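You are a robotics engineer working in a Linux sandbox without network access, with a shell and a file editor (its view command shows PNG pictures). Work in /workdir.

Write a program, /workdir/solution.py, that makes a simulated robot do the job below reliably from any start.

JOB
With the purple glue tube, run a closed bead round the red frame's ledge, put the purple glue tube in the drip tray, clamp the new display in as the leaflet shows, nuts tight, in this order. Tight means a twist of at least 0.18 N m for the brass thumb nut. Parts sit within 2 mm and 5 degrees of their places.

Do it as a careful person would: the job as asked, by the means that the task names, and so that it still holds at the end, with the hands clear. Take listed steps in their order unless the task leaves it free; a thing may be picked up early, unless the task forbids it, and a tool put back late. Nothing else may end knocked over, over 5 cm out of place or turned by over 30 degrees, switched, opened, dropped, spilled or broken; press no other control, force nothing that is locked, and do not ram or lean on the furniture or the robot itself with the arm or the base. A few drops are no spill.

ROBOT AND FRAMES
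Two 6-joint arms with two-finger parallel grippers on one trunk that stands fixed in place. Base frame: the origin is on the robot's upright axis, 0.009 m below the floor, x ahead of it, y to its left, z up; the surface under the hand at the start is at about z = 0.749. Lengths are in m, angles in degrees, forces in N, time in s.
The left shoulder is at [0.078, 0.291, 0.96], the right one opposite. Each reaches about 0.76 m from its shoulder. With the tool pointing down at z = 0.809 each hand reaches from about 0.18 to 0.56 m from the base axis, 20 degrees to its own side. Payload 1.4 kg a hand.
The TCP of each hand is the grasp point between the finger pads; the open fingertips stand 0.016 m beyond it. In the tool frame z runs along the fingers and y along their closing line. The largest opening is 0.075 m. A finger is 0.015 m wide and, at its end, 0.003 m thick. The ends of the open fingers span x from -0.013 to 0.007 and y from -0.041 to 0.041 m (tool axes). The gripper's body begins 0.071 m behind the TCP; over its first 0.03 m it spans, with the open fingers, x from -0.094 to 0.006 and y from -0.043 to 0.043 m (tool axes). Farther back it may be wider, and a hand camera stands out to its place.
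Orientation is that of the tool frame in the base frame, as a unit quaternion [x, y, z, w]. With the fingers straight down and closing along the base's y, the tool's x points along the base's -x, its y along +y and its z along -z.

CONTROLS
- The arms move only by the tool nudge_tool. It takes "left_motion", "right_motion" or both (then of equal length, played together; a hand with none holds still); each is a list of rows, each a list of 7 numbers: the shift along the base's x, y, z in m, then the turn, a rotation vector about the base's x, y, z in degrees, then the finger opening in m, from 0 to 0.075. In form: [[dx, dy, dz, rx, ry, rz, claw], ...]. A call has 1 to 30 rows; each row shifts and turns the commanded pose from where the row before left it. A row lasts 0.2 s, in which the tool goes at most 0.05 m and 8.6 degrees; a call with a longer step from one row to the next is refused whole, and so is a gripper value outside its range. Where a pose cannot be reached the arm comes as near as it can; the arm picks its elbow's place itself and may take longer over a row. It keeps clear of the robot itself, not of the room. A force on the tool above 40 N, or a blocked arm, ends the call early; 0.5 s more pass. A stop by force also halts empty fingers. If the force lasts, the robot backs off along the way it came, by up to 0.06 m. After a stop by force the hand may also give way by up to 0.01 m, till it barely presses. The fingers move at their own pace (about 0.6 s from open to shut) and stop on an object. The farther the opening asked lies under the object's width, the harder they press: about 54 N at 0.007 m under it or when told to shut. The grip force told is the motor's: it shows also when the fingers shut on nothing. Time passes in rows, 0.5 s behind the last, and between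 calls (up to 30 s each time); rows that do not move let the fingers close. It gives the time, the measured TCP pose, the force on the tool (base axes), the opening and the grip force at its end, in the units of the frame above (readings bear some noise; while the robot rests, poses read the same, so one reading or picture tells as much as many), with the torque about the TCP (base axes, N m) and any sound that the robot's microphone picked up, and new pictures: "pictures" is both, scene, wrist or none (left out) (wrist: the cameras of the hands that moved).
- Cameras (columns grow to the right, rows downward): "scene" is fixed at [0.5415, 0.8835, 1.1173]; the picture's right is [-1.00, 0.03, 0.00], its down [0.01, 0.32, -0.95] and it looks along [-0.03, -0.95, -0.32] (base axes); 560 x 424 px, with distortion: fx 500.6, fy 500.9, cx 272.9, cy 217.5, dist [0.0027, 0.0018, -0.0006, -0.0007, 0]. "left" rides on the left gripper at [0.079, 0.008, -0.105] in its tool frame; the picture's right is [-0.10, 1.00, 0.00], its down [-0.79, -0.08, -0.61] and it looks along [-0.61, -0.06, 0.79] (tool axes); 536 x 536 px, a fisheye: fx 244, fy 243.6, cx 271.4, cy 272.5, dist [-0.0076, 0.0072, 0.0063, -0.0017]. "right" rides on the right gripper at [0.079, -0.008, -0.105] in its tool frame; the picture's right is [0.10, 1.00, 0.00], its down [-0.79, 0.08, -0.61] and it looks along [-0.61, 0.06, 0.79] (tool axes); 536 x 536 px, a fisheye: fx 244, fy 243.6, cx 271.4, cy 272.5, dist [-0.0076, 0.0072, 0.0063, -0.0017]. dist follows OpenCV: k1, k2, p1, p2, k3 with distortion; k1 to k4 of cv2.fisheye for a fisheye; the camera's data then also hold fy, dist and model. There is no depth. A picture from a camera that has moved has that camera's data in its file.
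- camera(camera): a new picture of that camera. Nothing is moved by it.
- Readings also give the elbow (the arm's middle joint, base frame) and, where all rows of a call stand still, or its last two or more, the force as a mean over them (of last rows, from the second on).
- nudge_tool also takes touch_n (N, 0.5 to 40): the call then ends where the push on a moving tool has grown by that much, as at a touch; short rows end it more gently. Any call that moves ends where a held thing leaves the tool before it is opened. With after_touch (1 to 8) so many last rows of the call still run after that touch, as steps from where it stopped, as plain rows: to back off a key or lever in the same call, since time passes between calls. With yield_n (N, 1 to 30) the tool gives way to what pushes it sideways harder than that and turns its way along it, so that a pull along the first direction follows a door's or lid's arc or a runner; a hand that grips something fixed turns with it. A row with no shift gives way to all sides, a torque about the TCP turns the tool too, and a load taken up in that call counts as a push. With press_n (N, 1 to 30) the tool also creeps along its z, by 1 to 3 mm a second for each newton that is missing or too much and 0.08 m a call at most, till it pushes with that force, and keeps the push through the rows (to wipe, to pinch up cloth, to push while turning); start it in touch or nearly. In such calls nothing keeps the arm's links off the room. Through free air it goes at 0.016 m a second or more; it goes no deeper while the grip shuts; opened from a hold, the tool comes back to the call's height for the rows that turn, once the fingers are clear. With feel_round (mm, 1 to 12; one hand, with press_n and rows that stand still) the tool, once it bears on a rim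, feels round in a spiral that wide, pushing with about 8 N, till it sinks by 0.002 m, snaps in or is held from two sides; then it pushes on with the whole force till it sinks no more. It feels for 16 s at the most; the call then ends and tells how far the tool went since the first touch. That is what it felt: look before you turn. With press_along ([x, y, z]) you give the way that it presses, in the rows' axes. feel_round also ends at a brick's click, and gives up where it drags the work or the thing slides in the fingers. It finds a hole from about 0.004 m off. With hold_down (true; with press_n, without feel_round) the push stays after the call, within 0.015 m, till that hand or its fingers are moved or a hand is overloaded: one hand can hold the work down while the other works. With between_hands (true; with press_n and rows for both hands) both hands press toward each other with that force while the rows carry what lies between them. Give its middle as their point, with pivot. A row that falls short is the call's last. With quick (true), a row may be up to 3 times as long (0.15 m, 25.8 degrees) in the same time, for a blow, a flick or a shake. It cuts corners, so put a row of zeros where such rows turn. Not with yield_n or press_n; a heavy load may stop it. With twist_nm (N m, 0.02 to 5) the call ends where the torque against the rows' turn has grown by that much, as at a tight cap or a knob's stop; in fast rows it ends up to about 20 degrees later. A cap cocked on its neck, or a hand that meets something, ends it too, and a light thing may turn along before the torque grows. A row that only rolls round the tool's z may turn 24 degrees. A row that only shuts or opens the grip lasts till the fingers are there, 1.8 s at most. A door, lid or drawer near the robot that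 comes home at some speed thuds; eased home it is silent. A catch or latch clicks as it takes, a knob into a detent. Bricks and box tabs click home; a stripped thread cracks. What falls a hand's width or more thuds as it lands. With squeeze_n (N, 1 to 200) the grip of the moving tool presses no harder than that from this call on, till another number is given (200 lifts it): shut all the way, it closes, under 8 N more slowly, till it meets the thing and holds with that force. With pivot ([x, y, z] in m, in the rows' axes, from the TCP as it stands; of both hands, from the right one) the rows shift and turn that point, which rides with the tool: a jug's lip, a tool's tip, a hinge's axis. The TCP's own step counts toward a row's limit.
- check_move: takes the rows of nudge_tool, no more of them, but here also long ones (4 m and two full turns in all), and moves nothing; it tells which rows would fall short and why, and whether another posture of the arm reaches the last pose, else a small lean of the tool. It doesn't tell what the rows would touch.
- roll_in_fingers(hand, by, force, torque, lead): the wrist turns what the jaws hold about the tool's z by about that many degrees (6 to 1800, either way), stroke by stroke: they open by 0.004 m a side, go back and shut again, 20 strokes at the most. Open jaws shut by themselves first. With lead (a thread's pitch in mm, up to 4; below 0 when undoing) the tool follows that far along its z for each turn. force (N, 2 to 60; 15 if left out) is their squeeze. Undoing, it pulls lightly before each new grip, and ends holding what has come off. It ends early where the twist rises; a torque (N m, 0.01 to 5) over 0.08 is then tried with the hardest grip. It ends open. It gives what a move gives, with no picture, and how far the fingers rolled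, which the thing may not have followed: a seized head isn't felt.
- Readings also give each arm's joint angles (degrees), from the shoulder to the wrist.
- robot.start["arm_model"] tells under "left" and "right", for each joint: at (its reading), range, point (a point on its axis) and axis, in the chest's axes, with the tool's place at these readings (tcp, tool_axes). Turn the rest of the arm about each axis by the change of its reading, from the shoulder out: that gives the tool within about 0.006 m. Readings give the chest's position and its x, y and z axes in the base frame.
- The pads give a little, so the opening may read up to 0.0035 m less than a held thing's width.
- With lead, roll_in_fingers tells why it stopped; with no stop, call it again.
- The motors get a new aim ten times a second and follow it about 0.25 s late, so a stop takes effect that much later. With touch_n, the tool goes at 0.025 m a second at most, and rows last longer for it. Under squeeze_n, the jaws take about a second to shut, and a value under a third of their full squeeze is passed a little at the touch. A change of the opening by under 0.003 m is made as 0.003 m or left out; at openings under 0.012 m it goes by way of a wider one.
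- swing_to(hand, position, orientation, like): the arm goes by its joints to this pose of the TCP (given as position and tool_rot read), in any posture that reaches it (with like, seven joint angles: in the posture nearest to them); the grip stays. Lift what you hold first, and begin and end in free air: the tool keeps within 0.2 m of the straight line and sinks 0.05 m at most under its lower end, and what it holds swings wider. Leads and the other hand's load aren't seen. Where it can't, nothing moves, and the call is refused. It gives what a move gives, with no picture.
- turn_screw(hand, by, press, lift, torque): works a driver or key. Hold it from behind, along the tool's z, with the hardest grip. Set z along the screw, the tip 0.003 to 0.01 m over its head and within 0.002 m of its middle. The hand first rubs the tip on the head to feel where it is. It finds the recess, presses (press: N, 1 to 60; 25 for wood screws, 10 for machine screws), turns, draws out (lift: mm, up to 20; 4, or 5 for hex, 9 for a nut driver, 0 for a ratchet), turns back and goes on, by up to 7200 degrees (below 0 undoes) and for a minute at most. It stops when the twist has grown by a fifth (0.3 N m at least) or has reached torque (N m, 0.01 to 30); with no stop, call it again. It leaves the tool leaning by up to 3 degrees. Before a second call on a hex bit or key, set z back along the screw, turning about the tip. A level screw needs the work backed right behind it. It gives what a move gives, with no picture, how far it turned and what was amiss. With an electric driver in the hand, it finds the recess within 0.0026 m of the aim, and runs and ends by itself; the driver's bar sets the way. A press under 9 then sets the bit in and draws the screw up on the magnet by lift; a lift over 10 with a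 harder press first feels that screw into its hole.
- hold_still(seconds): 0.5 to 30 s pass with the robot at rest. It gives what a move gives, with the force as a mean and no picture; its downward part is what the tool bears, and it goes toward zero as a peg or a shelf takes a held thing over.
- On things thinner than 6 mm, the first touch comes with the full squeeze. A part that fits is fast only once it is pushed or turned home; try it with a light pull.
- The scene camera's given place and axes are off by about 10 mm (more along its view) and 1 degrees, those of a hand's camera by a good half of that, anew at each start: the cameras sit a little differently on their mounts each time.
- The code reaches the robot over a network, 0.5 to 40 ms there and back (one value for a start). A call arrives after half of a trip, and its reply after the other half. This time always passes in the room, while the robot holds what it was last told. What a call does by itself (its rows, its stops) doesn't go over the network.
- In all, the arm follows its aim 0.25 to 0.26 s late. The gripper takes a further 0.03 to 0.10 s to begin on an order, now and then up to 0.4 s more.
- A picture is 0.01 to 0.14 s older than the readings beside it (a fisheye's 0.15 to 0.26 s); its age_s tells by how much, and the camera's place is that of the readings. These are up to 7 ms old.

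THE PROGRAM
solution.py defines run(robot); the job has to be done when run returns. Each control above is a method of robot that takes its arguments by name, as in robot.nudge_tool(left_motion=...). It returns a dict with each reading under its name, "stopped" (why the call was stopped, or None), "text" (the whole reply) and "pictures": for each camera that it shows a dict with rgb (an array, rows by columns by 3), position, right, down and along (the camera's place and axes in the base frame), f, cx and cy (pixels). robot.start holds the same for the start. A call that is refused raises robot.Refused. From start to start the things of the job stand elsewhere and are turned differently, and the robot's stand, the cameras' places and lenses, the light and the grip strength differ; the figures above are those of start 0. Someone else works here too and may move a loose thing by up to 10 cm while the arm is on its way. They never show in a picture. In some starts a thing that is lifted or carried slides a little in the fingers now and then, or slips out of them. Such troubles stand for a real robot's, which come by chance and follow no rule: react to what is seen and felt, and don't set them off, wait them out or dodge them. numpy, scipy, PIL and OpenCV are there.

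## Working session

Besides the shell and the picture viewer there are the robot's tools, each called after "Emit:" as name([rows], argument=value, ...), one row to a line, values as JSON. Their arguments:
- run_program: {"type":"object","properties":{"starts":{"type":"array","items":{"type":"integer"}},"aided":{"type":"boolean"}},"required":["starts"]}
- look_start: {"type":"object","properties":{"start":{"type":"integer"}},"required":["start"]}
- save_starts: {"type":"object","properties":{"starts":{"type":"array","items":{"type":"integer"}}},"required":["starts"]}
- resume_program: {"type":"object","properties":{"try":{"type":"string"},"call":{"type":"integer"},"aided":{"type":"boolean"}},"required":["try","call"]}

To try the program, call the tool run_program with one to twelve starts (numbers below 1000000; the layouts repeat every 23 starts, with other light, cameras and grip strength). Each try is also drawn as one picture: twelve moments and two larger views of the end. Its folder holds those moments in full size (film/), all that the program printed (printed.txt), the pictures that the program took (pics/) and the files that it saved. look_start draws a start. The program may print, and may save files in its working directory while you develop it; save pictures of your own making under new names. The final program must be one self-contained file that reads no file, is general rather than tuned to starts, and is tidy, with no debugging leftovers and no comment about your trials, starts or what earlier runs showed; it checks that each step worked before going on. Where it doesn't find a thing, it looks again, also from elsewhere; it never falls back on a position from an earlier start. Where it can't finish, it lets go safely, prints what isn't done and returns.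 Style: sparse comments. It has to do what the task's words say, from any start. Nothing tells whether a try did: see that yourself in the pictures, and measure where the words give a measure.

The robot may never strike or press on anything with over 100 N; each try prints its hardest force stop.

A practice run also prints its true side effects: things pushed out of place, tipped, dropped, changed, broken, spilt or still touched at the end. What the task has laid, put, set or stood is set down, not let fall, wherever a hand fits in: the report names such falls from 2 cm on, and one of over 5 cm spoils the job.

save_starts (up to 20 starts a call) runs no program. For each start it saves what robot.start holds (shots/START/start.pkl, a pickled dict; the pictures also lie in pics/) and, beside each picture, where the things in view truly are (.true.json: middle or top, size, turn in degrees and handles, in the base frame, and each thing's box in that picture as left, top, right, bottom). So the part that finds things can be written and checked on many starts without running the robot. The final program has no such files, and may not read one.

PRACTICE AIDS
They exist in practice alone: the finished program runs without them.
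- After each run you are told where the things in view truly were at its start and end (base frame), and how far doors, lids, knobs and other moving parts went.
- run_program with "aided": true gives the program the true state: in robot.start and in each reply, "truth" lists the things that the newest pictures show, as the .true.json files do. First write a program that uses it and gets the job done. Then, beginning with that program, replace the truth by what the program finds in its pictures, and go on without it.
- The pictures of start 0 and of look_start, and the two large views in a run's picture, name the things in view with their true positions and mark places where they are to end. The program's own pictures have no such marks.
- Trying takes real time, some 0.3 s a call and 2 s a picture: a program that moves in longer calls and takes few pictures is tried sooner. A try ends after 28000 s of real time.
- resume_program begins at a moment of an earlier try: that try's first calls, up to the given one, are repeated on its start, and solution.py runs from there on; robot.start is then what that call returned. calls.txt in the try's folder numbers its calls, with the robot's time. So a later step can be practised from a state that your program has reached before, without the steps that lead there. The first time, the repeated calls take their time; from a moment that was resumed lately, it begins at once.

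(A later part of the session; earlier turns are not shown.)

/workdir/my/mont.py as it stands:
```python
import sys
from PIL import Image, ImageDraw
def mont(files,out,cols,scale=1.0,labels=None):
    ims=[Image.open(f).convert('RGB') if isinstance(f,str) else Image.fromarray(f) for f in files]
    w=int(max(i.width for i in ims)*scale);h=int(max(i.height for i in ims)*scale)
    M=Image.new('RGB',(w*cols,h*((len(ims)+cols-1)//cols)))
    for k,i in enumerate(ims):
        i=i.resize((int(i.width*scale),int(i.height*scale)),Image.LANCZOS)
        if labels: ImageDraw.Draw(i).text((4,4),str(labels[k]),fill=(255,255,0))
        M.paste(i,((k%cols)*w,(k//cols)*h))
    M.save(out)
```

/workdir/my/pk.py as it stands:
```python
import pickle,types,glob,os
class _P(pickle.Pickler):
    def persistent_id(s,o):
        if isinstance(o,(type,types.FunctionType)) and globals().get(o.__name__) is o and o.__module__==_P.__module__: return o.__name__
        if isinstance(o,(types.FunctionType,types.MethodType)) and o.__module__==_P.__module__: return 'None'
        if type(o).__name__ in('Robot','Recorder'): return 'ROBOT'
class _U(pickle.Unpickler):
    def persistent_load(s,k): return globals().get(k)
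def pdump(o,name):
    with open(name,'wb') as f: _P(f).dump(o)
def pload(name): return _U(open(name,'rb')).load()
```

```bash
cd /workdir && cat src/plan.py; cat my/s.sh my/d.sh my/mk.sh my/dev.py
```

```text
# --------------------------------------------------------- keeping in the clear

def studded(solids, spacing):
    """Points about that far apart on the edges and across the faces of convex solids."""
    points = []
    for solid in solids:
        a, b = solid[ConvexHull(solid).simplices[:, [[0, 1], [1, 2], [2, 0]]].reshape(-1, 2).T]
        points.append(np.linspace(a, b, 25).reshape(-1, 3))
    points = np.concatenate([*solids, *points])
    return points[np.unique(np.round(points / spacing), axis=0, return_index=True)[1]]


@functools.cache
def hand_points(opening):
    solids = gripper_solids(opening) + [np.r_[np.eye(3), -np.eye(3)] * 0.018 + [0.088, 0, -0.117]]
    fine = studded(solids, 0.005)
    return np.r_[studded(solids, 0.018), fine[fine[:, 2] > -0.01]]


def balls(arm, q):
    """The arm as spheres: rows of centre and radius."""
    (shoulder, elbow, wrist, knuckle), T = arm.chain.links(q)
    hand = apply(T, np.array([[-44, 0, -125], [-44, 0, -75], [-15, 0, -30], [0, 0, 0], [35, 0, -117], [88, 0, -117]]) * MM)
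    centres = np.r_[np.linspace(shoulder, elbow, 5), np.linspace(elbow, wrist, 5)[1:], [knuckle], hand]
    return np.c_[centres, np.array([55, 45, 45, 45, 55, 45, 45, 45, 50, 50, 40, 62, 45, 30, 15, 22]) * MM]


def apart(a, b):
    return (cdist(a[:, :3], b[:, :3]) - a[:, 3:] - b[:, 3]).min()


class Trunk(Thing):
    blocks = blocks((20, 0, 95, 400, 0, 800, 905), (0, 0, 45, 45, 45, 0, 1600), (60, 300, 55, 55, 55, 800, 1000), (60, -300, 55, 55, 55, 800, 1000))


def strain(q):
    """Cost of a posture: a stretched elbow is hard to steer finely, and joints need room to their stops."""
    return (max(0, -deg(q[2]) - 25) / 20) ** 2 + 4 * np.exp(-deg(np.minimum(q - Chain.LOW, Chain.HIGH - q)) / 4).sum()


def afresh(target, eyes, steep):
    """Rates lines of sight: unlike those from the given eyes, and about so steep."""
    before = unit(np.reshape(eyes, (-1, 3)) - target)
    return lambda back: 3 * max((before @ back) ** 2, default=0) + ((deg(math.asin(back[2])) - steep) / 30) ** 2


class Bench:
    """The two arms, what is known of the things, and safe ways among them."""

    def __init__(self, robot):
        self.arms = [Arm(robot, side) for side in ("left", "right")]
        self.trunk = Trunk(np.eye(4))
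        self.press, self.tray, self.stand = Press(), Tray(), Stand()
        self.tube, self.display, self.pad, self.plate = Tube(), Display(), Pad(), Plate()
        self.nuts = [Nut() for _ in STUDS]
        self.things = [self.press, self.stand, self.tube, self.tray, self.display, self.pad, self.plate, *self.nuts]
        self.table = 0.74
        self.floor = self.table + 0.175
        self.posts = np.zeros((0, 3))

    def other(self, arm):
        return self.arms[arm is self.arms[0]]

    def room(self, points, *ignored):
        """The least distance from the points to the things on the bench."""
        low, high = points.min(0) - 0.17, points.max(0) + 0.17
        near = [thing for thing in self.things if not thing.lost and thing not in ignored
                and ((low < thing.centre) & (thing.centre < high)).all()]
        return min([0.04, *(thing.distance(points) for thing in near)])

    def cost(self, arm, T, opening, *ignored):
        """How awkward a working pose is; infinite where the hand cannot be."""
        q = arm.solve(T)
        if q is None or self.trunk.distance(balls(arm, q)[8:, :3]) < 0.06:
            return np.inf
        points = apply(T, hand_points(opening))
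        room = self.room(points, *ignored)
        tips = hand_points(opening)[:, 2] > 0
        if room < 0 or points[tips, 2].min() < self.table - 0.005:
            return np.inf
        room = min(room, points[~tips, 2].min() - self.table)
        crowd = (cdist(self.posts[:, :2], points[points[:, 2] < self.table + 0.13, :2]) < 0.025).any(0).sum()
        return strain(q) + (0.006 / (room + 0.002)) ** 2 + min(3, crowd / 20) if room > 0 else np.inf

    def bulk(self, arm):
        load = [apply(arm.load.hold, studded(arm.load.solids, 0.012))] if arm.load else []
        return np.concatenate([hand_points(round(arm.opening, 2)), *load])

    def leeway(self, arm, q, bulk):
        """Room to spare for an arm that passes through a posture."""
        points, other = apply(arm.place(q), bulk), self.other(arm)
        return min(self.room(points, arm.load), points[:, 2].min() - self.floor,
                   self.trunk.distance(balls(arm, q)[8:, :3]) - 0.05, apart(balls(arm, q), balls(other, other.q)) - 0.02)

    def route(self, arm, goal):
        """The lowest way to a posture that keeps clear: up, across and down."""
        bulk, ends = self.bulk(arm), [arm.tool, arm.place(goal)]
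        wanted = min(0.018, *(self.leeway(arm, q, bulk) - 0.002 for q in (arm.q, goal)))
        best = -np.inf, None

        def raised(T, level):
            rise = max(0, level - T[2, 3])
            inward = unit((arm.chain.foot - T[:3, 3]) * [1, 1, 0])
            options = (arm.solve(moved(T, rise * (Z + pull * inward))) for pull in (0, 0.3, 0.6, 1))
            return min((q for q in options if q is not None), key=lambda q: max(strain(q), 2), default=None)

        for level in min(T[2, 3] for T in ends) + np.array([0, 0.025, 0.05, 0.08, 0.12, 0.17, 0.23]):
            stops = [arm.q, *(raised(T, level) for T in ends if level > T[2, 3] + 0.005), goal]
            if any(q is None for q in stops):
                continue
            path = np.concatenate([np.linspace(a, b, 2 + int(abs(b - a).max() / rad(2.5))) for a, b in zip(stops, stops[1:])])
            places = np.array([arm.place(q)[:3, 3] for q in path])
            needed = np.minimum(0.018, wanted + 0.3 * cdist(places, places[[0, -1]]).min(1))
            spare = min(self.leeway(arm, q, bulk) - need for q, need in zip(path, needed))
            if spare > best[0]:
                best = spare, stops[1:]
            if spare >= 0:
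                break
        return best

    def travel(self, arm, T):
        goal, other = arm.reach(T), self.other(arm)
        spare, stops = self.route(arm, goal)
        if (spare < 0 or apart(balls(arm, goal), balls(other, other.q)) < 0.03) and not other.load and not self.parked(other):
            self.run(other, self.route(other, other.reach(self.berth(other))))
            spare, stops = self.route(arm, goal)
        self.run(arm, (spare, stops))

    def run(self, arm, route):
        spare, stops = route
        spare < 0 and print(f"   route {arm.side} spare {spare * 1000:.0f}")  #DEV
        if spare < -0.012:
            raise Setback(f"no clear way for the {arm.side} arm")
        arm.local = arm.local * math.exp(-abs(stops[-1] - arm.q).max() / rad(30))
        for q in stops:
            arm.trace([q], speed=0.5 if arm.load else 0.9)

    def berth(self, arm, azimuth=35, radius=0.25, tilt=10):
        azimuth = rad(azimuth) * np.sign(arm.chain.foot[1])
        return pose(arm.chain.foot + rot(Z * azimuth) @ [radius, 0, 0.04], facing(azimuth, rad(tilt)))

    def parked(self, arm):
        return norm(gap(arm.tool, self.berth(arm))[:3]) < 0.04

    def park(self, arm):
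        if not self.parked(arm):
            self.travel(arm, self.berth(arm))

    def rise(self, arm, height, speed=0.04):
        """Go straight up, or as straight as the arm's reach allows."""
        inward = unit((arm.chain.foot - arm.tool[:3, 3]) * [1, 1, 0])
        goals = [moved(arm.tool, height * (Z + pull * inward)) for pull in (0, 0.15, 0.4, 1)]
        path = next(([q for q in map(arm.solve, line(arm.tool, T, 0.2 * speed)) if q is not None]
                     for T in goals if arm.solve(T) is not None), None)
        arm.trace(path or [arm.q - (JOINTS == 1) * height / 0.45], free=False)

    def vantage(self, arm, target, distance, dislike, coming=()):
        """Bring a hand's camera to where it has a clear view of the target, from the side least disliked."""
        other, bulk, options = self.other(arm), self.bulk(arm), []
        for turn, tilt, low, aside, scale in itertools.product(range(-80, 81, 20), range(0, 81, 16), (-12, 2), (0, 24, -24), (1, 1.2, 1.45, 1.8, 2.3)):
            axes = facing(arm.bearing(target) + rad(turn), rad(tilt))
            back = -axes @ rot(X * rad(aside)) @ rot(Y * rad(low)) @ Z
            T = pose(target + back * distance * scale - axes @ arm.mount[:3, 3], axes)
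            q = arm.solve(T)
            if q is not None:
                options.append((2 * scale + dislike(back) + strain(q) / 3 + abs(aside) / 100 + abs(q - arm.q).max() / 4, q, T))
        screen = apply(other.tool, hand_points(round(other.opening, 2)))
        busy = np.concatenate([balls(other, q) for q in (other.q, *coming)])
        for _, q, T in sorted(options, key=first):
            sight = np.linspace(apply(T, arm.mount[:3, 3]), target, 30)[:-4]
            if (apart(balls(arm, q), busy) > 0.045 and self.leeway(arm, q, bulk) > 0.025 and cdist(sight, screen).min() > 0.014
                    and apart(np.c_[sight, np.zeros(len(sight))], balls(other, other.q)[:11]) > 0.01
                    and self.room(sight, self.tube, other.load) > 0.002):
                route = self.route(arm, q)
                if route[0] >= 0:
                    return self.run(arm, route)
        raise Setback(f"the {arm.side} camera finds no place to look from")
#!/bin/bash
# compact story of a run: s.sh RUN [shot] [more exclude]
/workdir/my/d.sh $1 ${2:-19} "anchor|refit.*True|measure|frame |route|bring|align|${3:-zzzz}" | sed -E 's/gauge nut ([0-9]+ [0-9.]+)( False)?.* at \[[^ ]+ [^ ]+ ([^ ]+) .*ERR.* ([^ ]+)\]/gauge \1\2 z\3 e\4/' | awk '{if($2=="stroke"||$2=="gauge"){$1="";sub(/stroke [0-9]/,"|");printf "%s",$0;o=1}else{if(o)print "";o=0;print}}' | cut -c1-420
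#!/bin/bash
# d.sh RUN [from-shot] [exclude regex]
awk -v a=${2:-19} '{n=substr($1,2)+0; if(n>=a || $1 !~ /^\[/) print}' /workdir/runs/$1/detail.txt | grep -vE "${3:-zzzz}" | sed -e 's/  */ /g; s/\[ /[/g; s/ \]/]/g; s/ col / /; s/\. / /g; s/ True / /; s/glue //; s/thumb //; s/rubber //; s/press plate/plate/' | cut -c1-170
#!/bin/bash
# usage: mk.sh "FROM='031_start21/s0';SKIP=();LAST=99;VERBOSE=1"
cd /workdir; (cat src/{kin,cam,fit,grip,arm,press,tube,parts,scan,things,plan,look,hands,job}.py my/pk.py my/dev.py; echo "FROM=None;SKIP=();LAST=99;VERBOSE=0"; echo "$1") > solution.py
import time,sys,os
START=int((os.getcwd().split('start')+['-1'])[1])
np.set_printoptions(precision=1,suppress=True,linewidth=170)
class DEV:
    shots=0;tries=3;job=None;f=None
    @staticmethod
    def say(*a):
        if DEV.f is None: DEV.f=open('detail.txt','w')
        _print(f'[{DEV.shots}]',*a,file=DEV.f,flush=True)
    @staticmethod
    def tell(job,what,thing,fit,ref=None):
        ref=thing.pose if ref is None else ref
        rel=gap(np.eye(4),inv(job.press.pose)@fit.pose)/metric(np.ones(6))
        DEV.say(what,thing.name,fit.count,f'{fit.support:.2f}',fit.good,'d',gap(ref,fit.pose)/metric(np.ones(6)),'at',rel,'col',np.round(np.percentile(getattr(thing,'shares',[]),[25,50])*100) if len(getattr(thing,'shares',[])) else '',DEV.err(job,thing,fit.pose))
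    @staticmethod
    def err(job,thing,T):
        key={'glue tube':('purple',.0765),'display':('new display',.0015),'rubber pad':('rubber',.004),'press plate':('clear',.0172),'thumb nut':('nut',.007),'drip tray':('drip tray',.009)}.get(thing.name)
        a=max(job.arms,key=lambda a:a.reply['clock']);tr=getattr(a,'truth',None) or []
        if not key or getattr(job,'true',None) is None: return ''
        p=apply(inv(job.press.pose)@T,Z*key[1])
        c=[apply(inv(job.true),t['centre']) for t in tr if key[0] in t['name'] and 'centre' in t]
        return 'ERR '+str(min((p-x for x in c),key=norm)*1000) if c else ''
_print=print
def print(*a):
    DEV.say(*a)
    if VERBOSE or str(a[0]).startswith(('Not done',)): _print(*a)
def run(robot):
    if FROM:
        job=pload(f'/workdir/runs/{FROM}.pkl');DEV.shots=job.shots
        for a in job.arms: a.robot=robot
    else:
        job=Job(robot);job.k=0
        if globals().get('SHORT'): job.dry=[0,1,30,31]
        if 'truth' in robot.start:
            f=[t for t in robot.start['truth'] if t['name']=='red frame'][0];job.true=pose(np.array(f['centre'])-[0,0,.004],rot(Z*rad(f['yaw']+180)))
    line_=[]
    if globals().get('SHORT'): Job.gaps=lambda *a:[]
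    try:
        if 'EXP' in globals(): return EXP(job)
        for k,(name,step) in enumerate(job.steps()):
            if k<job.k or k in SKIP: continue
            if k>LAST: break
            ok=job.attempt(step);t=max(a.reply['clock'] for a in job.arms)
            line_.append(f'{k}:{t:.1f}');DEV.say('== step',k,name,ok,t,'cpu',round(time.process_time()))
            if not ok: print('Not done:',name);break
            job.k=k+1;job.shots=DEV.shots;pdump(job,f's{k}.pkl')
        else:
            for a in job.arms: job.park(a)
    except Exception as e:
        import traceback;DEV.say(traceback.format_exc());_print('CRASH',repr(e)[:80])
    finally:
        pdump(job,'end.pkl');_print(' '.join(line_),'pics',DEV.shots,'cpu',round(time.process_time()))
```

```bash
cd /workdir && cat src/arm.py
```

```text
# ----------------------------------------------------------------- one arm

DOWN = np.diag([-1.0, 1, -1])
JOINTS = np.arange(6)


class Setback(Exception):
    """A step did not work out and may be tried again."""


class Awkward(Setback):
    """No grasp serves both to take a thing up and to use it."""


def facing(azimuth, tilt=0.0, lean=0.0):
    """Tool axes: fingers down, tipped outward by tilt and sideways by lean, seen along azimuth."""
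    return rot(Z * azimuth) @ rot(X * lean) @ rot(-Y * tilt) @ DOWN


def moved(T, shift):
    return pose(T[:3, 3] + shift, T[:3, :3])


def gap(A, B, point=(0, 0, 0)):
    """Shift of a point that rides along, and turn, that lead from pose A to pose B."""
    return np.r_[apply(B, point) - apply(A, point), rotvec(B @ inv(A))]


def between(A, B, share):
    step = gap(A, B) * share
    return pose(A[:3, 3] + step[:3], rot(step[3:]) @ A[:3, :3])


def line(A, B, stride):
    step = gap(A, B)
    count = max(1, math.ceil(max(norm(step[:3]) / stride, norm(step[3:]) / rad(5))))
    return [between(A, B, (k + 1) / count) for k in range(count)]


class Friction:
    """Running estimate of each joint's dead band: its middle, its half width and the kick that just moves it."""

    USUAL = rad([[0, -0.15, -0.2, -0.05, 0, 0], [0.6, 1.15, 0.9, 0.9, 0.7, 0.5], [0.5, 1.3, 0.9, 0.4, 0.5, 0.4]])
    DOUBT = rad([[0.15, 0.3, 0.35, 0.45, 0.2, 0.2], [0.1, 0.25, 0.2, 0.1, 0.1, 0.08], [0.2, 0.5, 0.4, 0.2, 0.15, 0.15]])
    JITTER = rad([0.2, 0.25, 0.25, 0.27, 0.2, 0.2])
    REST = rad([0.35, 0.7, 0.5, 0.5, 0.35, 0.3])
    YIELD = np.array([0.45, 0.65, 0.58, 0.45, 0.42, 0.36])
    PASSED = 0.65
    # A kick would fling the arm across the free play of its first joint.
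    KICKED = JOINTS > 0

    def __init__(self):
        self.state = self.USUAL.copy()
        self.wide = np.einsum("kj,kl->jkl", self.DOUBT ** 2, np.eye(3))
        self.cover = self.wide.copy()
        self.burden = np.zeros(6)

    @property
    def middle(self):
        return self.state[0] + self.burden

    def forget(self, share):
        share = min(share, 1)
        self.cover += share * (self.wide - self.cover)
        self.state[1:] += 0.4 * share * (self.USUAL - self.state)[1:]

    def learn(self, slopes, surprise, used, noise):
        H = np.array(slopes).T
        spread = np.einsum("jkl,jl->jk", self.cover, H)
        gain = spread / ((spread * H).sum(1) + noise ** 2)[:, None] * used[:, None]
        self.state += gain.T * np.clip(surprise, -rad(1.2), rad(1.2))
        self.cover -= np.einsum("jk,jl->jkl", gain, spread)
        self.forget(0.02)

    def lead(self, change):
        return self.middle + self.state[1] * np.clip(change / rad(0.12), -1, 1)

    def held(self, lag, went, wanted, rough=1.0):
        way = np.sign(np.where(abs(went) > rad(0.1), went, wanted))
        surprise = lag - self.middle - way * self.state[1]
        stuck = (abs(went) <= rad(0.1)) & (surprise * way > 0)
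        self.learn([way * way, way, 0 * way], surprise + stuck * way * self.JITTER / 2,
                   stuck | (abs(went) > rad(0.1)), self.JITTER * rough)

    def kick(self, change):
        way = np.sign(change) * self.KICKED
        rest = np.where(self.KICKED, self.middle + way * self.REST, change + self.lead(change))
        return rest, way * np.clip(self.state[2] + abs(change) / self.YIELD, 0, rad(4))

    def kicked(self, went, wanted):
        way = np.sign(wanted)
        surprise = (wanted - went) * way / self.YIELD + (went * way < rad(0.03)) * self.JITTER / 2
        self.learn([way / self.PASSED, 0 * way, way * way], surprise, way != 0, self.JITTER * 1.3)


def sighting(view, fit, shift=0.0, turn=0.0):
    """A landmark's pose in the camera's frame, with the matrix that whitens its errors."""
    seen = inv(view.pose) @ fit.pose
    lever = np.eye(6)
    lever[:3, 3:] = np.cross(np.eye(3), inv(seen)[:3, 3])
    cover = 2 * fit.cover + lever * np.repeat([shift, turn], 3) ** 2 @ lever.T
    return view.q, seen, np.linalg.inv(np.linalg.cholesky(cover))


def sag(q):
    lift, fore, hand = np.cumsum(q[1:4])
    fore, level = math.cos(fore - 0.24), math.cos(hand)
    return rad([0, 0.22 * math.sin(lift) + 0.14 * fore + 0.04 * level, 0.43 * fore + 0.12 * level,
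                0.73 * level, -0.62 * math.sin(q[4]) * math.sin(hand), 0])


class Arm:
    """Commands one soft arm in joint space and keeps track of where its tool truly is."""

    PLAY = rad(0.16)
    STIFFNESS = np.array([80, 80, 80, 40, 10, 10])
    # Joint offsets, shift and tilt of the foot, length of the upper arm.
    USUAL = np.r_[np.zeros(10), rad(-0.95), 0]
    DOUBT = np.r_[rad([2, 0.3, 0.4, 3.5, 1.5, 3]), 0.025, 0.025, 0.02, rad([0.3, 0.3]), 0.002]

    def __init__(self, robot, side):
        start = robot.start
        self.robot, self.side = robot, side
        self.chain, self.true = Chain(side, start), Chain(side, start)
        self.adjust(self.USUAL)
        self.local = np.zeros(6)
        self.q = self.chain.joints(start)
        self.log = []  #DEV
        self.claw = OPEN
        self.load = None
        self.friction = Friction()
        self.note(start)
        self.aim = self.read
        self.sightings = []
        self.mount = find_mount(View(start["pictures"][side]), side, self.read, self.opening)

    def note(self, reply):
        self.reply = reply
        self.opening = reply[self.side + "_opening"]
        self.read = pose(reply[self.side + "_position"], Rotation.from_quat(reply[self.side + "_tool_rot"]).as_matrix())
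        q = self.chain.joints(reply)
        weight = np.repeat([7.0, 0.9], 3)
        J = self.jacobian(q) * weight[:, None]
        q = q + np.linalg.solve(J.T @ J + np.eye(6), J.T @ (weight * gap(self.chain.forward(q), self.read)))
        self.play = q[0] - self.PLAY, q[0] + self.PLAY
        q[0] = np.clip(self.q[0], *self.play)
        self.q = q
        self.friction.burden = J[2] / weight[2] / self.STIFFNESS * (self.load.weight if self.load else 0)

    def jacobian(self, q, point=(0, 0, 0)):
        T = self.chain.forward(q)
        return np.stack([gap(T, self.chain.forward(q + 1e-5 * d), point) / 1e-5 for d in np.eye(6)], 1)

    def adjust(self, errors):
        self.errors = errors
        self.true.UPPER = Chain.UPPER + errors[11]
        self.base = pose(self.chain.foot + errors[6:9], rot([*errors[9:11], 0])) @ pose(-self.chain.foot)

    def place(self, q):
        return self.base @ self.true.forward(q + self.errors[:6] + self.local + sag(q))

    @property
    def tool(self):
        return self.place(self.q)

    def solve(self, T):
        q = self.true.inverse(inv(self.base) @ T)
        if q is None:
            return None
        q = q - self.errors[:6] - self.local
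        q = q - sag(q)
        return q if (q > Chain.LOW).all() and (q < Chain.HIGH).all() else None

    def reach(self, T):
        q = self.solve(T)
        if q is None:
            raise Setback(f"the {self.side} arm does not reach there")
        return q

    def bearing(self, point):
        x, y = (point - self.chain.foot)[:2]
        return math.atan2(y, x)

    def misfit(self, sighting, mark, change=0):
        q, seen, whiten = sighting
        return whiten @ gap(np.eye(4), inv(mark) @ self.place(q + change) @ self.mount @ seen)

    def calibrate(self, mark):
        """Fit the arm's errors to all sightings of a landmark."""
        def residuals(x):
            self.adjust(self.USUAL + x * self.DOUBT)
            return np.concatenate([x, *(self.misfit(sighting, mark) for sighting in self.sightings)])

        self.local = np.zeros(6)
        residuals(least_squares(residuals, (self.errors - self.USUAL) / self.DOUBT, loss="soft_l1", f_scale=3).x)

    def pin(self, sighting, mark):
        """Take up what is left of the arm's error in this posture."""
        def residuals(change):
            return np.r_[self.misfit(sighting, mark, change), (self.local + change) / rad(0.25)]

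        change = least_squares(residuals, np.zeros(6), x_scale=0.01).x
        slack = (JOINTS == 0) * (np.clip(self.q[0] + change[0], *self.play) - self.q[0])
        self.q, self.local = self.q + slack, self.local + change - slack

    def send(self, path, **options):
        for row in range(0, len(path), 30):
            rows = []
            for q in path[row:row + 30]:
                T = self.chain.forward(q)
                step = gap(self.aim, T)
                rows.append([*step[:3].tolist(), *deg(step[3:]).tolist(), float(self.claw)])
                self.aim = T
            reply = self.robot.nudge_tool(**{self.side + "_motion": rows}, **options)
            self.note(reply)
            self.log.append((np.array(path[row:row + 30]), self.claw, {k: v for k, v in reply.items() if k.startswith(self.side) or k == "clock"}, self.q))  #DEV
            [print("   >>", x) for x in reply["text"].split("\n") if "joints allow" not in x and (":" not in x[:24] or "reach" in x or not x.startswith(("clock", "left", "right", "chest")))]  #DEV
            short = reply["stopped"] or "out of reach" in reply["text"]
            try:
                self.feel_load()
            finally:
                if short:
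                    self.rejoin()
            if short:
                raise Setback(f"a move of the {self.side} arm was cut short ({reply['stopped'] or 'out of reach'})")

    def feel_load(self):
        thing = self.load
        if thing:
            thing.pose = self.tool @ thing.hold
            if self.opening < thing.width - 0.009 or "left the tool" in str(self.reply["stopped"]):
                self.load, thing.lost = None, True
                raise Setback(f"the {thing.name} slipped out of the fingers")

    def rejoin(self):
        """Make the commanded pose known again after a move was cut short."""
        self.aim = self.read
        with contextlib.suppress(self.robot.Refused):
            self.note(self.robot.swing_to(hand=self.side, position=self.reply[self.side + "_position"],
                                          orientation=self.reply[self.side + "_tool_rot"],
                                          like=self.reply[self.side + "_joint angles"]))

    def aimed(self):
        return self.chain.inverse(self.aim)

    def steps(self, a, b, speed=1.0):
        poses = [self.chain.forward(a + (b - a) * t) for t in np.linspace(0, 1, 9)]
        gaps = np.array([gap(A, B) for A, B in zip(poses, poses[1:])])
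        count = math.ceil(8 * max(norm(gaps[:, :3], axis=1).max() / 0.04, norm(gaps[:, 3:], axis=1).max() / rad(8)) / speed + 1e-6)
        return [a + (b - a) * (k + 1) / count for k in range(count)]

    def follow(self, commands, speed=1.0, rest=1, **options):
        path = [self.aimed()]
        for q in commands:
            path += self.steps(path[-1], q, speed)
        self.send(path[1:] + path[-1:] * rest, **options)

    def trace(self, path, free=True, **options):
        """Run through joint positions, each command led by the friction band."""
        before = self.q
        changes = np.diff([before, *path], axis=0)
        far = abs(changes).sum(0).max()
        options.setdefault("rest", 1 if far < rad(4) else 3)
        self.follow([q + self.friction.lead(change * min(len(path), 3)) for q, change in zip(path, changes)], **options)
        self.friction.forget(far / rad(60))
        if free:
            went = self.q - before if len(path) == 1 else changes[-1]
            self.friction.held(self.aimed() - self.q, went, changes[-1], 1 if far < rad(4) else 1.6)

    def glide(self, T, speed=0.04, **options):
        self.trace([self.reach(P) for P in line(self.tool, T, 0.2 * speed)], **options)

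    def grip(self, opening, rows=4, **options):
        self.claw = opening
        self.follow([self.q + self.friction.middle], rest=rows - 1, **options)

    def clasp(self, force):
        for _ in range(8):
            before = self.opening
            self.grip(0, 3, squeeze_n=force)
            if before - self.opening < 0.0005:
                return

    def pulse(self, change, free=True):
        before = self.q
        rest, kick = self.friction.kick(change)
        self.follow([before + rest, before + rest + kick, before + rest], 1.2)
        if free:
            went, kicked = self.q - before, Friction.KICKED
            self.friction.kicked(went, change * kicked)
            self.friction.held(self.aimed() - self.q, went * ~kicked, change * ~kicked, 0.6)
        self.log[-1] += (change,)  #DEV

    def twist(self, point):
        """The torque on the tool about the upright through a point."""
        return (self.reply[self.side + "_moment"] + np.cross(self.tool[:3, 3] - point, self.reply[self.side + "_contact_force"]))[2]

    def miss(self, T, point, within):
        """How far the tool is off T, in units of the tolerances (mm and degrees)."""
        return gap(self.tool, T, point) / metric(within)

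    def settle(self, T, point=(0, 0, 0), within=(1, 1, 1, 1.5, 1.5, 1.5), tries=12, free=True):
        """Kick the joints over their friction in small pulses till the tool is at T."""
        scatter = rad([0.09, 0.13, 0.14, 0.13, 0.07, 0.07])
        for left in range(tries, -1, -1):
            error = self.miss(T, point, within)
            if norm(error.reshape(2, 3), axis=1).max() < 1:
                return True
            if not left:
                return False
            J = self.jacobian(self.q, point) / metric(within)[:, None]
            plans = []
            for mask in range(1, 64):
                used = (mask >> JOINTS) & 1 > 0
                change = np.zeros(6)
                change[used] = np.linalg.lstsq(J[:, used], error, rcond=None)[0]
                plans.append((norm(error - J @ change) ** 2 + 0.3 * norm(J * scatter * used) ** 2, change))
            change = min(plans, key=first)[1]
            self.pulse(change * min(1, rad(0.9) / abs(change).max()), free)

    def ease(self, T, point=(0, 0, 0), within=(1, 1, 1, 1.5, 1.5, 1.5), stride=0.004, free=True):
        for P in line(self.tool, T, stride)[:-1]:
            self.settle(P, point, np.multiply(within, 1.5), 3, free)
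        return self.settle(T, point, within, 12 if free else 4, free)

    def look(self):
        for _ in range(4):
            before = self.q
            self.note(self.robot.hold_still(seconds=0.5))
            if abs(self.q - before).max() < rad(0.1):
                break
        self.feel_load()
        reply = self.robot.camera(camera=self.side)
        view = View(reply["pictures"][self.side])
        view.q, view.pose = self.q, self.tool @ self.mount
        self.truth = reply.get("truth"); DEV.shots += 1  #DEV
        self.log.append(("look", self.q, self.opening, view.pose, DEV.shots, self.truth, self.load and self.load.pose))  #DEV
        return view.without(self.tool, gripper_solids(self.opening))
```

```bash
cd /workdir && for k in 16 5; do echo "--- $k"; my/d.sh 040_start$k 19 "anchor|align|frame " | awk '/== step 1/{p=1} p' | head -40; done
```

```text
--- 16
[37] == step 1 the bead of 218.2 cpu 27
[37] tray cost 3.8 [76.1 -8.3 12.8] [-36 67 -23 13 40 61.]
[38] refit drip tray 58 0.94 d [0.4 -1.6 -0.1 -0 0.2 -0.7] at [192.5 102.9 -10.4 -1.1 -1.4 75.9] ERR [0.4 -0.2 0.6]
[38] >> left hand out of reach, approached as far as the arm can: row 4 (row 4: the arm would meet the other arm; short by 0.006 m and 0.0 degrees)
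[38] Setback: a move of the left arm was cut short (out of reach).
[38] choose tube left cost 25.6 q [-35 63 -17 8 34 66.]
[39] refit tube 94 0.49 d [1.5 -0.5 2.1 0.3 -2.2 -1.2] at [220.7 173.6 6.2 19.7 -89.5 100.3] ERR [11.7 2.2 18.9]
[39] route left spare -9
[40] refit tube 62 0.31 False d [3.9 -0.6 4.3 0.5 -1 -0.7] at [224.6 173.5 10.5 18.7 -90.8 99.7] ERR [14.5 2.1 22.]
[40] Setback: the tube is not where it was.
[44] spot tube 374 0.45 d [0 0 0 0 0 0.] at [191 184.3 6.6 93.5 3.7 -4.9] ERR [1.7 8.2 -2.1]
[44] Setback: no hand can get at the tube.
[44] Setback: no hand can get at the tube.
[44] == step 2 the tube into the drip tray False 279.0 cpu 31
[44] Not done: the tube into the drip tray
--- 5
[35] == step 1 the bead of 208.1 cpu 23
[35] tray cost 3.9 [-75.5 -5.6 12.7] [18 71 -26 -4 -35 -65.]
[36] refit drip tray 108 0.98 d [0.1 -0.4 0 -0.3 1.2 -0.3] at [165.1 216.8 -10.8 -0.4 -0.9 96.3] ERR [-0.8 -0.6 0.2]
[38] spot tube 173 0.43 d [0 0 0 0 0 0.] at [121.6 302.5 1 89.9 21.7 -8.7] ERR [-23.7 4.1 -6.1]
[38] Setback: the tube is not lying in the drip tray.
[38] Setback: no hand can get at the tube.
[38] Setback: no hand can get at the tube.
[38] Setback: no hand can get at the tube.
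[38] == step 2 the tube into the drip tray False 240.3 cpu 24
[38] Not done: the tube into the drip tray
```

```bash
cd /workdir && for k in 17 18; do echo "--- $k"; my/d.sh 040_start$k 19 "anchor|frame " | head -50; done
```

```text
--- 17
[19] refit tube 106 0.94 d [0.8 4.6 -0 0.3 0.5 -3.9] at [180.7 -71.9 2 0.5 -0.4 -9.] ERR [-0.1 4 0.5]
[20] refit tube 75 0.73 d [0.1 0.7 0 0.9 -0.2 0.6] at [180.8 -71.3 2 1.4 -0.5 -8.5] ERR [-0.2 3.5 0.5]
[20] refit tube 175 0.81 d [0 -0.6 -0.4 -0.2 0.6 0.2] at [180.8 -71.8 1.6 1.2 0.1 -8.3] ERR [0.6 3.1 0.1]
[21] refit tube 73 0.74 d [-0.4 -2.5 -0 -1 0.1 -0.1] at [180.4 -74.3 1.6 0.2 0.2 -8.4] ERR [0.4 1.9 0.1]
[21] gripped tube 0.0188 5.6
[23] measure tube 242 0.84 d [23.8 -4.9 6.2 -3.4 -17.2 1.] at [54.6 67.9 42.9 -3 -22.5 1.5] ERR [-0.4 -0.3 -0.5]
[25] measure tube 235 0.83 d [13.4 3 2.2 1.8 -8.9 0.6] at [54.9 65.2 30.7 0.4 -17 0.7] ERR [0.2 0.1 -1.2]
[27] measure tube 230 0.81 d [1.2 -0.2 0.2 -0.1 -0.9 0.1] at [54.9 64.9 30.4 -2 -12.9 0.6] ERR [0.2 -0.7 -1.1]
[27] align [-22.1 4.6 -28.2 1 3.6 -0.1]
[29] measure tube 239 0.84 d [0.1 0.1 0.1 0.1 -0.2 -0.1] at [54.3 64.6 30.3 -1.5 -10.7 1.] ERR [-0.5 -0.5 -0.6]
[29] align [-21.4 4.8 -28 0.8 2.5 -0.2]
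[31] measure tube 239 0.84 d [3.7 0 0.4 0 -1.9 -0.1] at [54.3 64.1 30.4 -1.6 -11 1.] ERR [-0.7 0.1 -0.5]
[31] align [-21.4 5.1 -28.2 0.8 2.6 -0.2]
[33] WEAK left 268 0.53 [-3.5 -0.2 -2.9]
[33] measure tube 119 0.33 False d [22.6 -5.9 -10.2 -3.2 -12.9 0.] at [-31.3 91.2 -38.7 1.2 -3.3 -4.1] ERR [-1.4 -1.2 -6.3]
[33] align [59.5 -13.7 58.1 -0.7 -1.3 1.2]
[33] >> stopped in row 5 (left hand): the held thing left the tool; the commanded pose is now the measured one
[33] Setback: the tube slipped out of the fingers.
[37] spot tube 592 0.73 d [0 0 0 0 0 0.] at [-3.1 152.9 8.6 82.9 -60.7 -55.4] ERR [0.1 -1.4 -0.8]
[37] Setback: no hand can get at the tube.
[37] Setback: no hand can get at the tube.
[37] Setback: no hand can get at the tube.
[37] == step 1 the bead of False 307.8 cpu 25
[37] Not done: the bead of glue
--- 18
[19] refit tube 93 0.82 d [1.1 7.4 -1.4 1.1 0.1 -0.9] at [157.5 -62.7 -0.6 -0.7 0.2 142.3] ERR [3.2 3.1 -1.1]
[20] refit tube 71 0.69 d [-3.7 -3.6 0 0.1 -0.2 -1.1] at [154.3 -66.7 -0.6 -0.8 -0 141.1] ERR [-0.2 -1.2 -1.1]
[20] refit tube 114 0.53 d [0.1 0.1 2.4 0.1 -0.1 1.4] at [154.4 -66.6 1.9 -0.9 -0.3 142.5] ERR [-0.2 -1.3 1.4]
[21] refit tube 61 0.60 d [0.6 0.5 0 -0.2 0.2 0.] at [154.9 -66 1.9 -0.7 0.1 142.5] ERR [0.5 -0.4 1.4]
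[21] gripped tube 0.0174 7.8
[23] measure tube 125 0.40 d [16.5 -12.9 -2.4 -5.2 -8 -0.8] at [50.2 59.3 38.9 -20.4 2.3 158.] ERR [-8.7 0.2 12.9]
[25] measure tube 235 0.71 d [32.4 -14.8 -3.8 -10.5 -19.6 -1.] at [73.7 55 20.4 -41 5.7 154.4] ERR [-0.2 -0.5 -0.]
[27] measure tube 250 0.74 d [27.2 -11.5 13.6 -7 -17.3 -0.7] at [82.2 55.2 19.1 -54.1 5 150.3] ERR [-0.2 -0.6 -0.5]
[27] align [-48.4 15.7 -14.1 7.1 15.2 0.5]
[29] measure tube 259 0.74 d [14.5 -7.8 10.5 -4.7 -10.4 -1.2] at [81.6 50.9 20.2 -58.4 6 147.9] ERR [-0 -0.6 -0.4]
[29] align [-47.2 18.7 -15.4 7.9 16.7 0.7]
[31] measure tube 259 0.74 d [7.2 -5.1 5.6 -3 -5.2 -0.8] at [74.6 48.4 21.8 -56.3 6.9 148.5] ERR [-0.6 -0.1 -0.6]
[31] align [-40 19.9 -17.4 8 15.9 0.8]
[33] measure tube 230 0.66 d [2.7 -2.4 2.1 -1.9 -1.7 0.5] at [65 46.5 20 -50 7.6 151.8] ERR [-0.4 -0.3 -0.3]
[33] align [-30.2 20.3 -15.2 7.5 13.5 0.4]
[35] measure tube 235 0.67 d [-0.5 0.3 -0.3 -0.1 0.3 0.3] at [58 47 17.8 -41.7 6.2 154.6] ERR [-0.1 -0.3 0.1]
[35] align [-23.2 19.3 -12.5 6.1 10.7 0.3]
[37] measure tube 249 0.72 d [-0.7 0.2 -0.2 0.2 0.5 0.1] at [44.7 51.3 15 -34.4 4.9 156.] ERR [-0.2 -0.5 -0.5]
[37] align [-10.5 15.1 -9 4.9 8.3 0.3]
[37] Setback: the tube does not come to rest over its place.
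[37] Setback: the left arm does not reach there.
[37] Setback: the left arm does not reach there.
[37] Setback: the left arm does not reach there.
[37] == step 1 the bead of False 321.3 cpu 26
[37] Not done: the bead of glue
```

```bash
cd /workdir && sed -n 1,200p my/com.py | grep -nE "^def |^class |    def " ; cat src/tube.py; cat src/scan.py
```

```text
8:def ortho(v,T,w,h,res,z=0,how=cv2.INTER_CUBIC):
12:def load6(s):
21:def draw(v,T,edges=None,m=None,s=3,box=None,gain=1.0,flip=True,pts=None):
36:    def dot(p,c,r=1): cv2.circle(im,tuple(int(a) for a in ((p-[x0,y0]+.5)*s-.5)*16),int(r*13),c,-1,cv2.LINE_AA,4)
42:def nominal(side):
46:def toolpose(o,side): return pose(o[side+'_position'],Rotation.from_quat(o[side+'_tool_rot']).as_matrix())
47:def mounts(st): return {s:find_mount(View(st['pictures'][s]),s,toolpose(st,s),st[s+'_opening'])[0] for s in['left','right']}
48:def balance(v):
51:def loadrun(name,f='log.pkl'):
61:def locate(v,press,edges=None,wide=True):
65:def side_ortho(v,T,w,z0,z1,res):
71:def grid(im,x0,y0,res,step=.005,sx=1,sy=-1):
79:def curve(v,T,edges):
87:def tune(model,N,groups,spread,sig=1.0,rounds=3):
95:            def err(E,T):
109:def cal6(s):
131:def load30(s):
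140:class Fake: pass
141:def cal30(s):
155:def mosaic(V,c,w,h,res,z,R=np.eye(3),p=2):
160:def show(im,name='m0'): cv2.imwrite(f'/workdir/my/{name}.png',np.ascontiguousarray(np.asarray(im).clip(0,255).astype(np.uint8)[...,::-1]))
161:class DEV:
164:class Run:
166:    def __init__(s,name,snap='end'):
175:    def view(s,n,fresh=False):
184:    def true(s,name,n=None):
190:def crop(v,T,edges=None,box=100,s=3,pts=None,gain=1.):
192:def tile(ims,cols):


# ---------------------------------------------------------------- the tube

def ovals(*rows):
    return np.concatenate([circle(1, z) * [a, b, 1] for z, a, b in rows]) * MM


TUBE_RING = (47.84, 14.37, 13.27)
TUBE_NOZZLE = ovals((5.3, 1.4, 1.4), (14.37, 2.86, 2.86))
TUBE_SHOULDER = ovals((22.46, 11.0, 11.0), (24.17, 13.07, 12.91), TUBE_RING)
TUBE_WAIST = ovals(TUBE_RING, (78.4, 17.7, 10.95))
TUBE_BODY = ovals(TUBE_RING, (79.1, 17.4, 10.67), (117, 20.73, 5.58), (143.3, 22.84, 0.73))
TUBE_CRIMP = ovals((143.3, 22.84, 0.73), (153, 22.84, 0.73))
TUBE_SOLIDS = [ovals((0, 1, 1), (22, 4, 4)), TUBE_SHOULDER, TUBE_BODY, TUBE_CRIMP]


def tube_edges(eye):
    nozzle = outline(TUBE_NOZZLE, eye, LIGHT, spacing=0.001)
    shoulder = outline(TUBE_SHOULDER, eye, LIGHT, spacing=0.0015)
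    waist = outline(TUBE_WAIST, eye, GREEN)
    beside = abs(shoulder["at"] @ unit(np.cross(Z, eye))) > 0.0045
    return np.concatenate([nozzle[nozzle["at"][:, 2] < 0.0125], shoulder[beside & (shoulder["at"][:, 2] < 0.045)],
                           waist[abs(waist["at"][:, 2] - 0.063) < 0.013],
                           toward(loop(ovals(TUBE_RING), LIGHT, kind=RIDGE, spacing=0.0015), eye, 0.4)])


def tube_outline(eye):
    body, crimp = (outline(solid, eye, LIGHT, kind=EITHER, spacing=0.003) for solid in (TUBE_BODY, TUBE_CRIMP))
    band = strand([[-0.02, 0, 0.1454], [0.02, 0, 0.1454]], Z, LIGHT, spacing=0.003)
    return np.concatenate([body[abs(body["at"][:, 2] - 0.0995) < 0.0435], crimp[crimp["at"][:, 2] > 0.1435],
                           band[abs(unit(eye - band["at"])[:, 1]) > 0.3]])


# ----------------------------------------------------- searching the bench

CELL = 0.003
BENCH = np.stack(np.meshgrid(np.arange(0.14, 0.86, CELL), np.arange(-0.7, 0.64, CELL), [0.0], indexing="ij"), -1)[:, :, 0]


def around(point, reach):
    inside = abs(BENCH - np.clip(point, BENCH[0, 0], BENCH[-1, -1])) < reach
    return BENCH[np.ix_(inside[:, 0, 0], inside[0, :, 1])]


def sharpness(view, points):
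    rays = view.pose[:3, 3] - points
    return np.maximum(rays[..., 2], 0.02) / norm(rays, axis=-1) ** 3


def slopes(views, points):
    """Colour gradient over a level grid, blended from all views."""
    total, weights = 0, 1e-3
    for view in views:
        uv = view.pixel(points)
        colour = view.sample(view.rgb, uv)
        weight = (cv2.erode(view.sees(uv).astype(np.uint8), None) * sharpness(view, points) ** 2).astype(np.float32)
        total += np.stack([cv2.Sobel(colour, -1, 0, 1), cv2.Sobel(colour, -1, 1, 0)]) * weight[..., None]
        weights += weight[..., None]
    return total / weights / 8


def scan(views, edges, ground, yaws, count):
    """The poses on a level grid where a model's edges show best."""
    edges = edges(Z) if callable(edges) else edges
    edges = edges[edges["kind"] != RIDGE]
    edges = edges[::max(1, len(edges) // 70)]
    rows, cols, rim = *ground.shape[:2], 60

    @functools.cache
    def field(level):
        return slopes(views, ground + Z * level * 0.008)

    @functools.cache
    def response(level, tint, either, sector):
        down, right = field(level) if either else field(level) @ np.float32(tint)[:, None]
        c, s = math.cos(sector * np.pi / 12), math.sin(sector * np.pi / 12)
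        across, along = down * c + right * s, norm(right * c - down * s, axis=2)
        across = norm(across, axis=2) if either else across[..., 0]
        return np.pad(cv2.dilate(np.maximum(across - along, 0) / (abs(across) + 1.5), None), rim)

    scores = np.zeros((len(yaws), rows, cols), np.float32)
    for score, yaw in zip(scores, yaws):
        for edge in shifted(edges, pose(axes=rot(Z * yaw))):
            i, j = np.round(edge["at"][:2] / CELL).astype(int) + rim
            sector = round(math.atan2(edge["out"][1], edge["out"][0]) * 12 / np.pi) % 24
            score += response(round(edge["at"][2] / 0.008), tuple(edge["tint"]), edge["kind"] == EITHER, sector)[i:i + rows, j:j + cols]
        score[:] = cv2.blur(score, (3, 3))
    seeds = []
    for _ in range(count):
        k, i, j = np.unravel_index(scores.argmax(), scores.shape)
        seeds.append(pose(ground[i, j], rot(Z * yaws[k])))
        scan.last.append(scores[k, i, j] / len(edges))  #DEV
        scores[abs(wrap(yaws - yaws[k])) < rad(25), max(i - 5, 0):i + 6, max(j - 5, 0):j + 6] = 0
    return seeds
scan.last = []  #DEV


def nearest(views, T, size, count=6):
    """The views that show most of a thing at T, and largest."""
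    points = apply(T, circle(size, 0.01, count=8))
    worth = [(view.sees(view.pixel(points)) * sharpness(view, points) ** 0.5).sum() for view in views]
    return [views[k] for k in np.argsort(worth)[:-count - 1:-1]]


def relief(views, table):
    """Points over the mat that show one vivid colour of their own from all sides."""
    grid = BENCH[::3, ::3]

    def tones(height):
        pixels = [view.pixel(grid + Z * (table + height)) for view in views]
        return np.ma.stack([np.ma.array(np.log(view.sample(view.rgb, uv) + 25), mask=np.dstack([~view.sees(uv)] * 3))
                            for view, uv in zip(views, pixels)])

    flat = tones(0)
    cast = np.ma.median(flat - np.ma.median(flat, 0), (1, 2), keepdims=True)
    ground = np.ma.median(flat - cast, 0)
    mat = ndimage.binary_opening((ground[..., 1] - ground[..., ::2].max(2) > 0.08).filled(False))
    green = np.ma.median(ground[mat], 0)
    mat = cv2.fillConvexPoly(mat.astype(np.uint8), cv2.convexHull(np.argwhere(mat.T)), 1)
    mat = ndimage.binary_erosion(mat, iterations=6, border_value=1)
    found = []
    for height in (0.03, 0.045, 0.06):
        layer = tones(height) - cast
        usual = np.ma.median(layer, 0)
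        alike = (((layer - usual).std(3) < 0.09).mean(0) > 0.7) & (layer.count(0)[..., 0] >= 3)
        own = ((usual - green).std(2) > 0.11) & (usual.std(2) > 0.15)
        found.append(grid[mat & (alike & own).filled(False)] + Z * (table + height))
    return np.concatenate(found)
```

```bash
cd /workdir && cat my/lg.py; sed -n 161,194p my/com.py; grep -E "choose|gripped" runs/040_start{17,18,16,5,0,8,11,21}/detail.txt | grep tube | cut -c6-120
```

```text
from com import *
R=Run(sys.argv[1]);j=R.job;a=j.arms[int(sys.argv[2])];t0,t1=map(float,sys.argv[3:5]);s=a.side;np.set_printoptions(precision=1)
for l in a.log:
    if isinstance(l[0],str):
        if 't' in dir() and t0<=t<=t1: print('  look',l[4])
    else:
        r=l[2];t=r['clock']
        if t0<=t<=t1: print(t,len(l[0]),'op %.1f'%(r[s+'_opening']*1000),r[s+'_finger_force'],apply(inv(j.press.pose),a.place(l[3])[:3,3])*1000,'F',r[s+'_contact_force'],'M',r[s+'_moment'] if len(sys.argv)>5 else '','P'*(len(l)>4))
class DEV:
    shots=0;tries=3
    say=staticmethod(lambda *a:None);tell=staticmethod(lambda *a:None)
class Run:
    """a recorded try: job (end state or snapshot) and its pictures by shot number"""
    def __init__(s,name,snap='end'):
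        import glob
        s.dir=glob.glob(f'/workdir/runs/{name}')[0];s.job=pload(f'{s.dir}/end.pkl');s.looks={}
        for a in s.job.arms:
            for l in a.log:
                if isinstance(l[0],str): s.looks[l[4]]=(a,l)
        s.files=sorted((f for f in glob.glob(s.dir+'/pics/*.png') if not os.path.basename(f).startswith('000_') and 'scene' not in f),key=lambda f:int(os.path.basename(f).split('_')[0]))
        s.first=max(s.looks)-len(s.files)+1
        if snap!='end': s.job=pload(f'{s.dir}/{snap}.pkl')
    def view(s,n,fresh=False):
        import json
        a,l=s.looks[n];f=s.files[n-s.first];d=json.load(open(f[:-3]+'json'));d['rgb']=cv2.imread(f)[...,::-1]
        v=View(d);v.q,v.arm,v.opening,v.truth,v.load=l[1],a,l[2],l[5],l[6]
        v.pose=l[7] if len(l)>7 else l[3]
        if fresh:
            loc=a.local;a.local=loc*0;v.pose=a.place(v.q)@a.mount;a.local=loc
        v.tool=v.pose@inv(a.mount)
        return v.without(v.tool,gripper_solids(l[2]))
    def true(s,name,n=None):
        out={}
        for k in ([n] if n else sorted(s.looks)):
            for t in s.looks[k][1][5] or []:
                if name in t['name']: out[tuple(np.round(t['centre'],2))]=(apply(s.job.press.pose@inv(s.job.true),t['centre']),t)
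        return list(out.values())
def crop(v,T,edges=None,box=100,s=3,pts=None,gain=1.):
    return draw(v,inv(v.pose)@T,edges,box=box,s=s,pts=pts if edges is not None or pts is not None else np.zeros((1,3)),gain=gain)
def tile(ims,cols):
    h=max(i.shape[0] for i in ims);w=max(i.shape[1] for i in ims);ims=[np.pad(i,((0,h-i.shape[0]),(0,w-i.shape[1]),(0,0))) for i in ims]
    ims+=[ims[0]*0]*(-len(ims)%cols);return np.vstack([np.hstack(ims[k:k+cols]) for k in range(0,len(ims),cols)])
040_start17/detail.txt:[18] choose glue tube left cost 28.0 q [-34.  72. -47.  -1.  15.  -5.]
040_start17/detail.txt:[21] gripped glue tube 0.0188 5.6
040_start18/detail.txt:[18] choose glue tube left cost 27.5 q [-36.  69. -43.  -3.  -6.   4.]
040_start18/detail.txt:[21] gripped glue tube 0.0174 7.8
040_start16/detail.txt:[18] choose glue tube left cost 24.7 q [-42.  52. -15.  -3.  17. -12.]
040_start16/detail.txt:[21] gripped glue tube 0.0189 5.5
040_start16/detail.txt:[38] choose glue tube left cost 25.6 q [-35.  63. -17.   8.  34.  66.]
040_start5/detail.txt:[18] choose glue tube left cost 26.8 q [-17.  60. -30.   3.   9.  -5.]
040_start5/detail.txt:[21] gripped glue tube 0.0189 5.3
040_start0/detail.txt:[18] choose glue tube left cost 27.0 q [-35.  58. -32.  17.  37. -34.]
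040_start0/detail.txt:[21] gripped glue tube 0.0183 8.4
040_start8/detail.txt:[18] choose glue tube left cost 28.9 q [ -8.  64. -27.  -8. -18.  14.]
040_start8/detail.txt:[21] gripped glue tube 0.0173 9.3
040_start11/detail.txt:[18] choose glue tube left cost 24.3 q [-25.  36.  13. -11.  20. -15.]
040_start11/detail.txt:[21] gripped glue tube 0.0182 8.6
040_start21/detail.txt:[18] choose glue tube left cost 22.1 q [-34.  46.  -4.  -7.  11.  -6.]
040_start21/detail.txt:[21] gripped glue tube 0.0192 6.9
```

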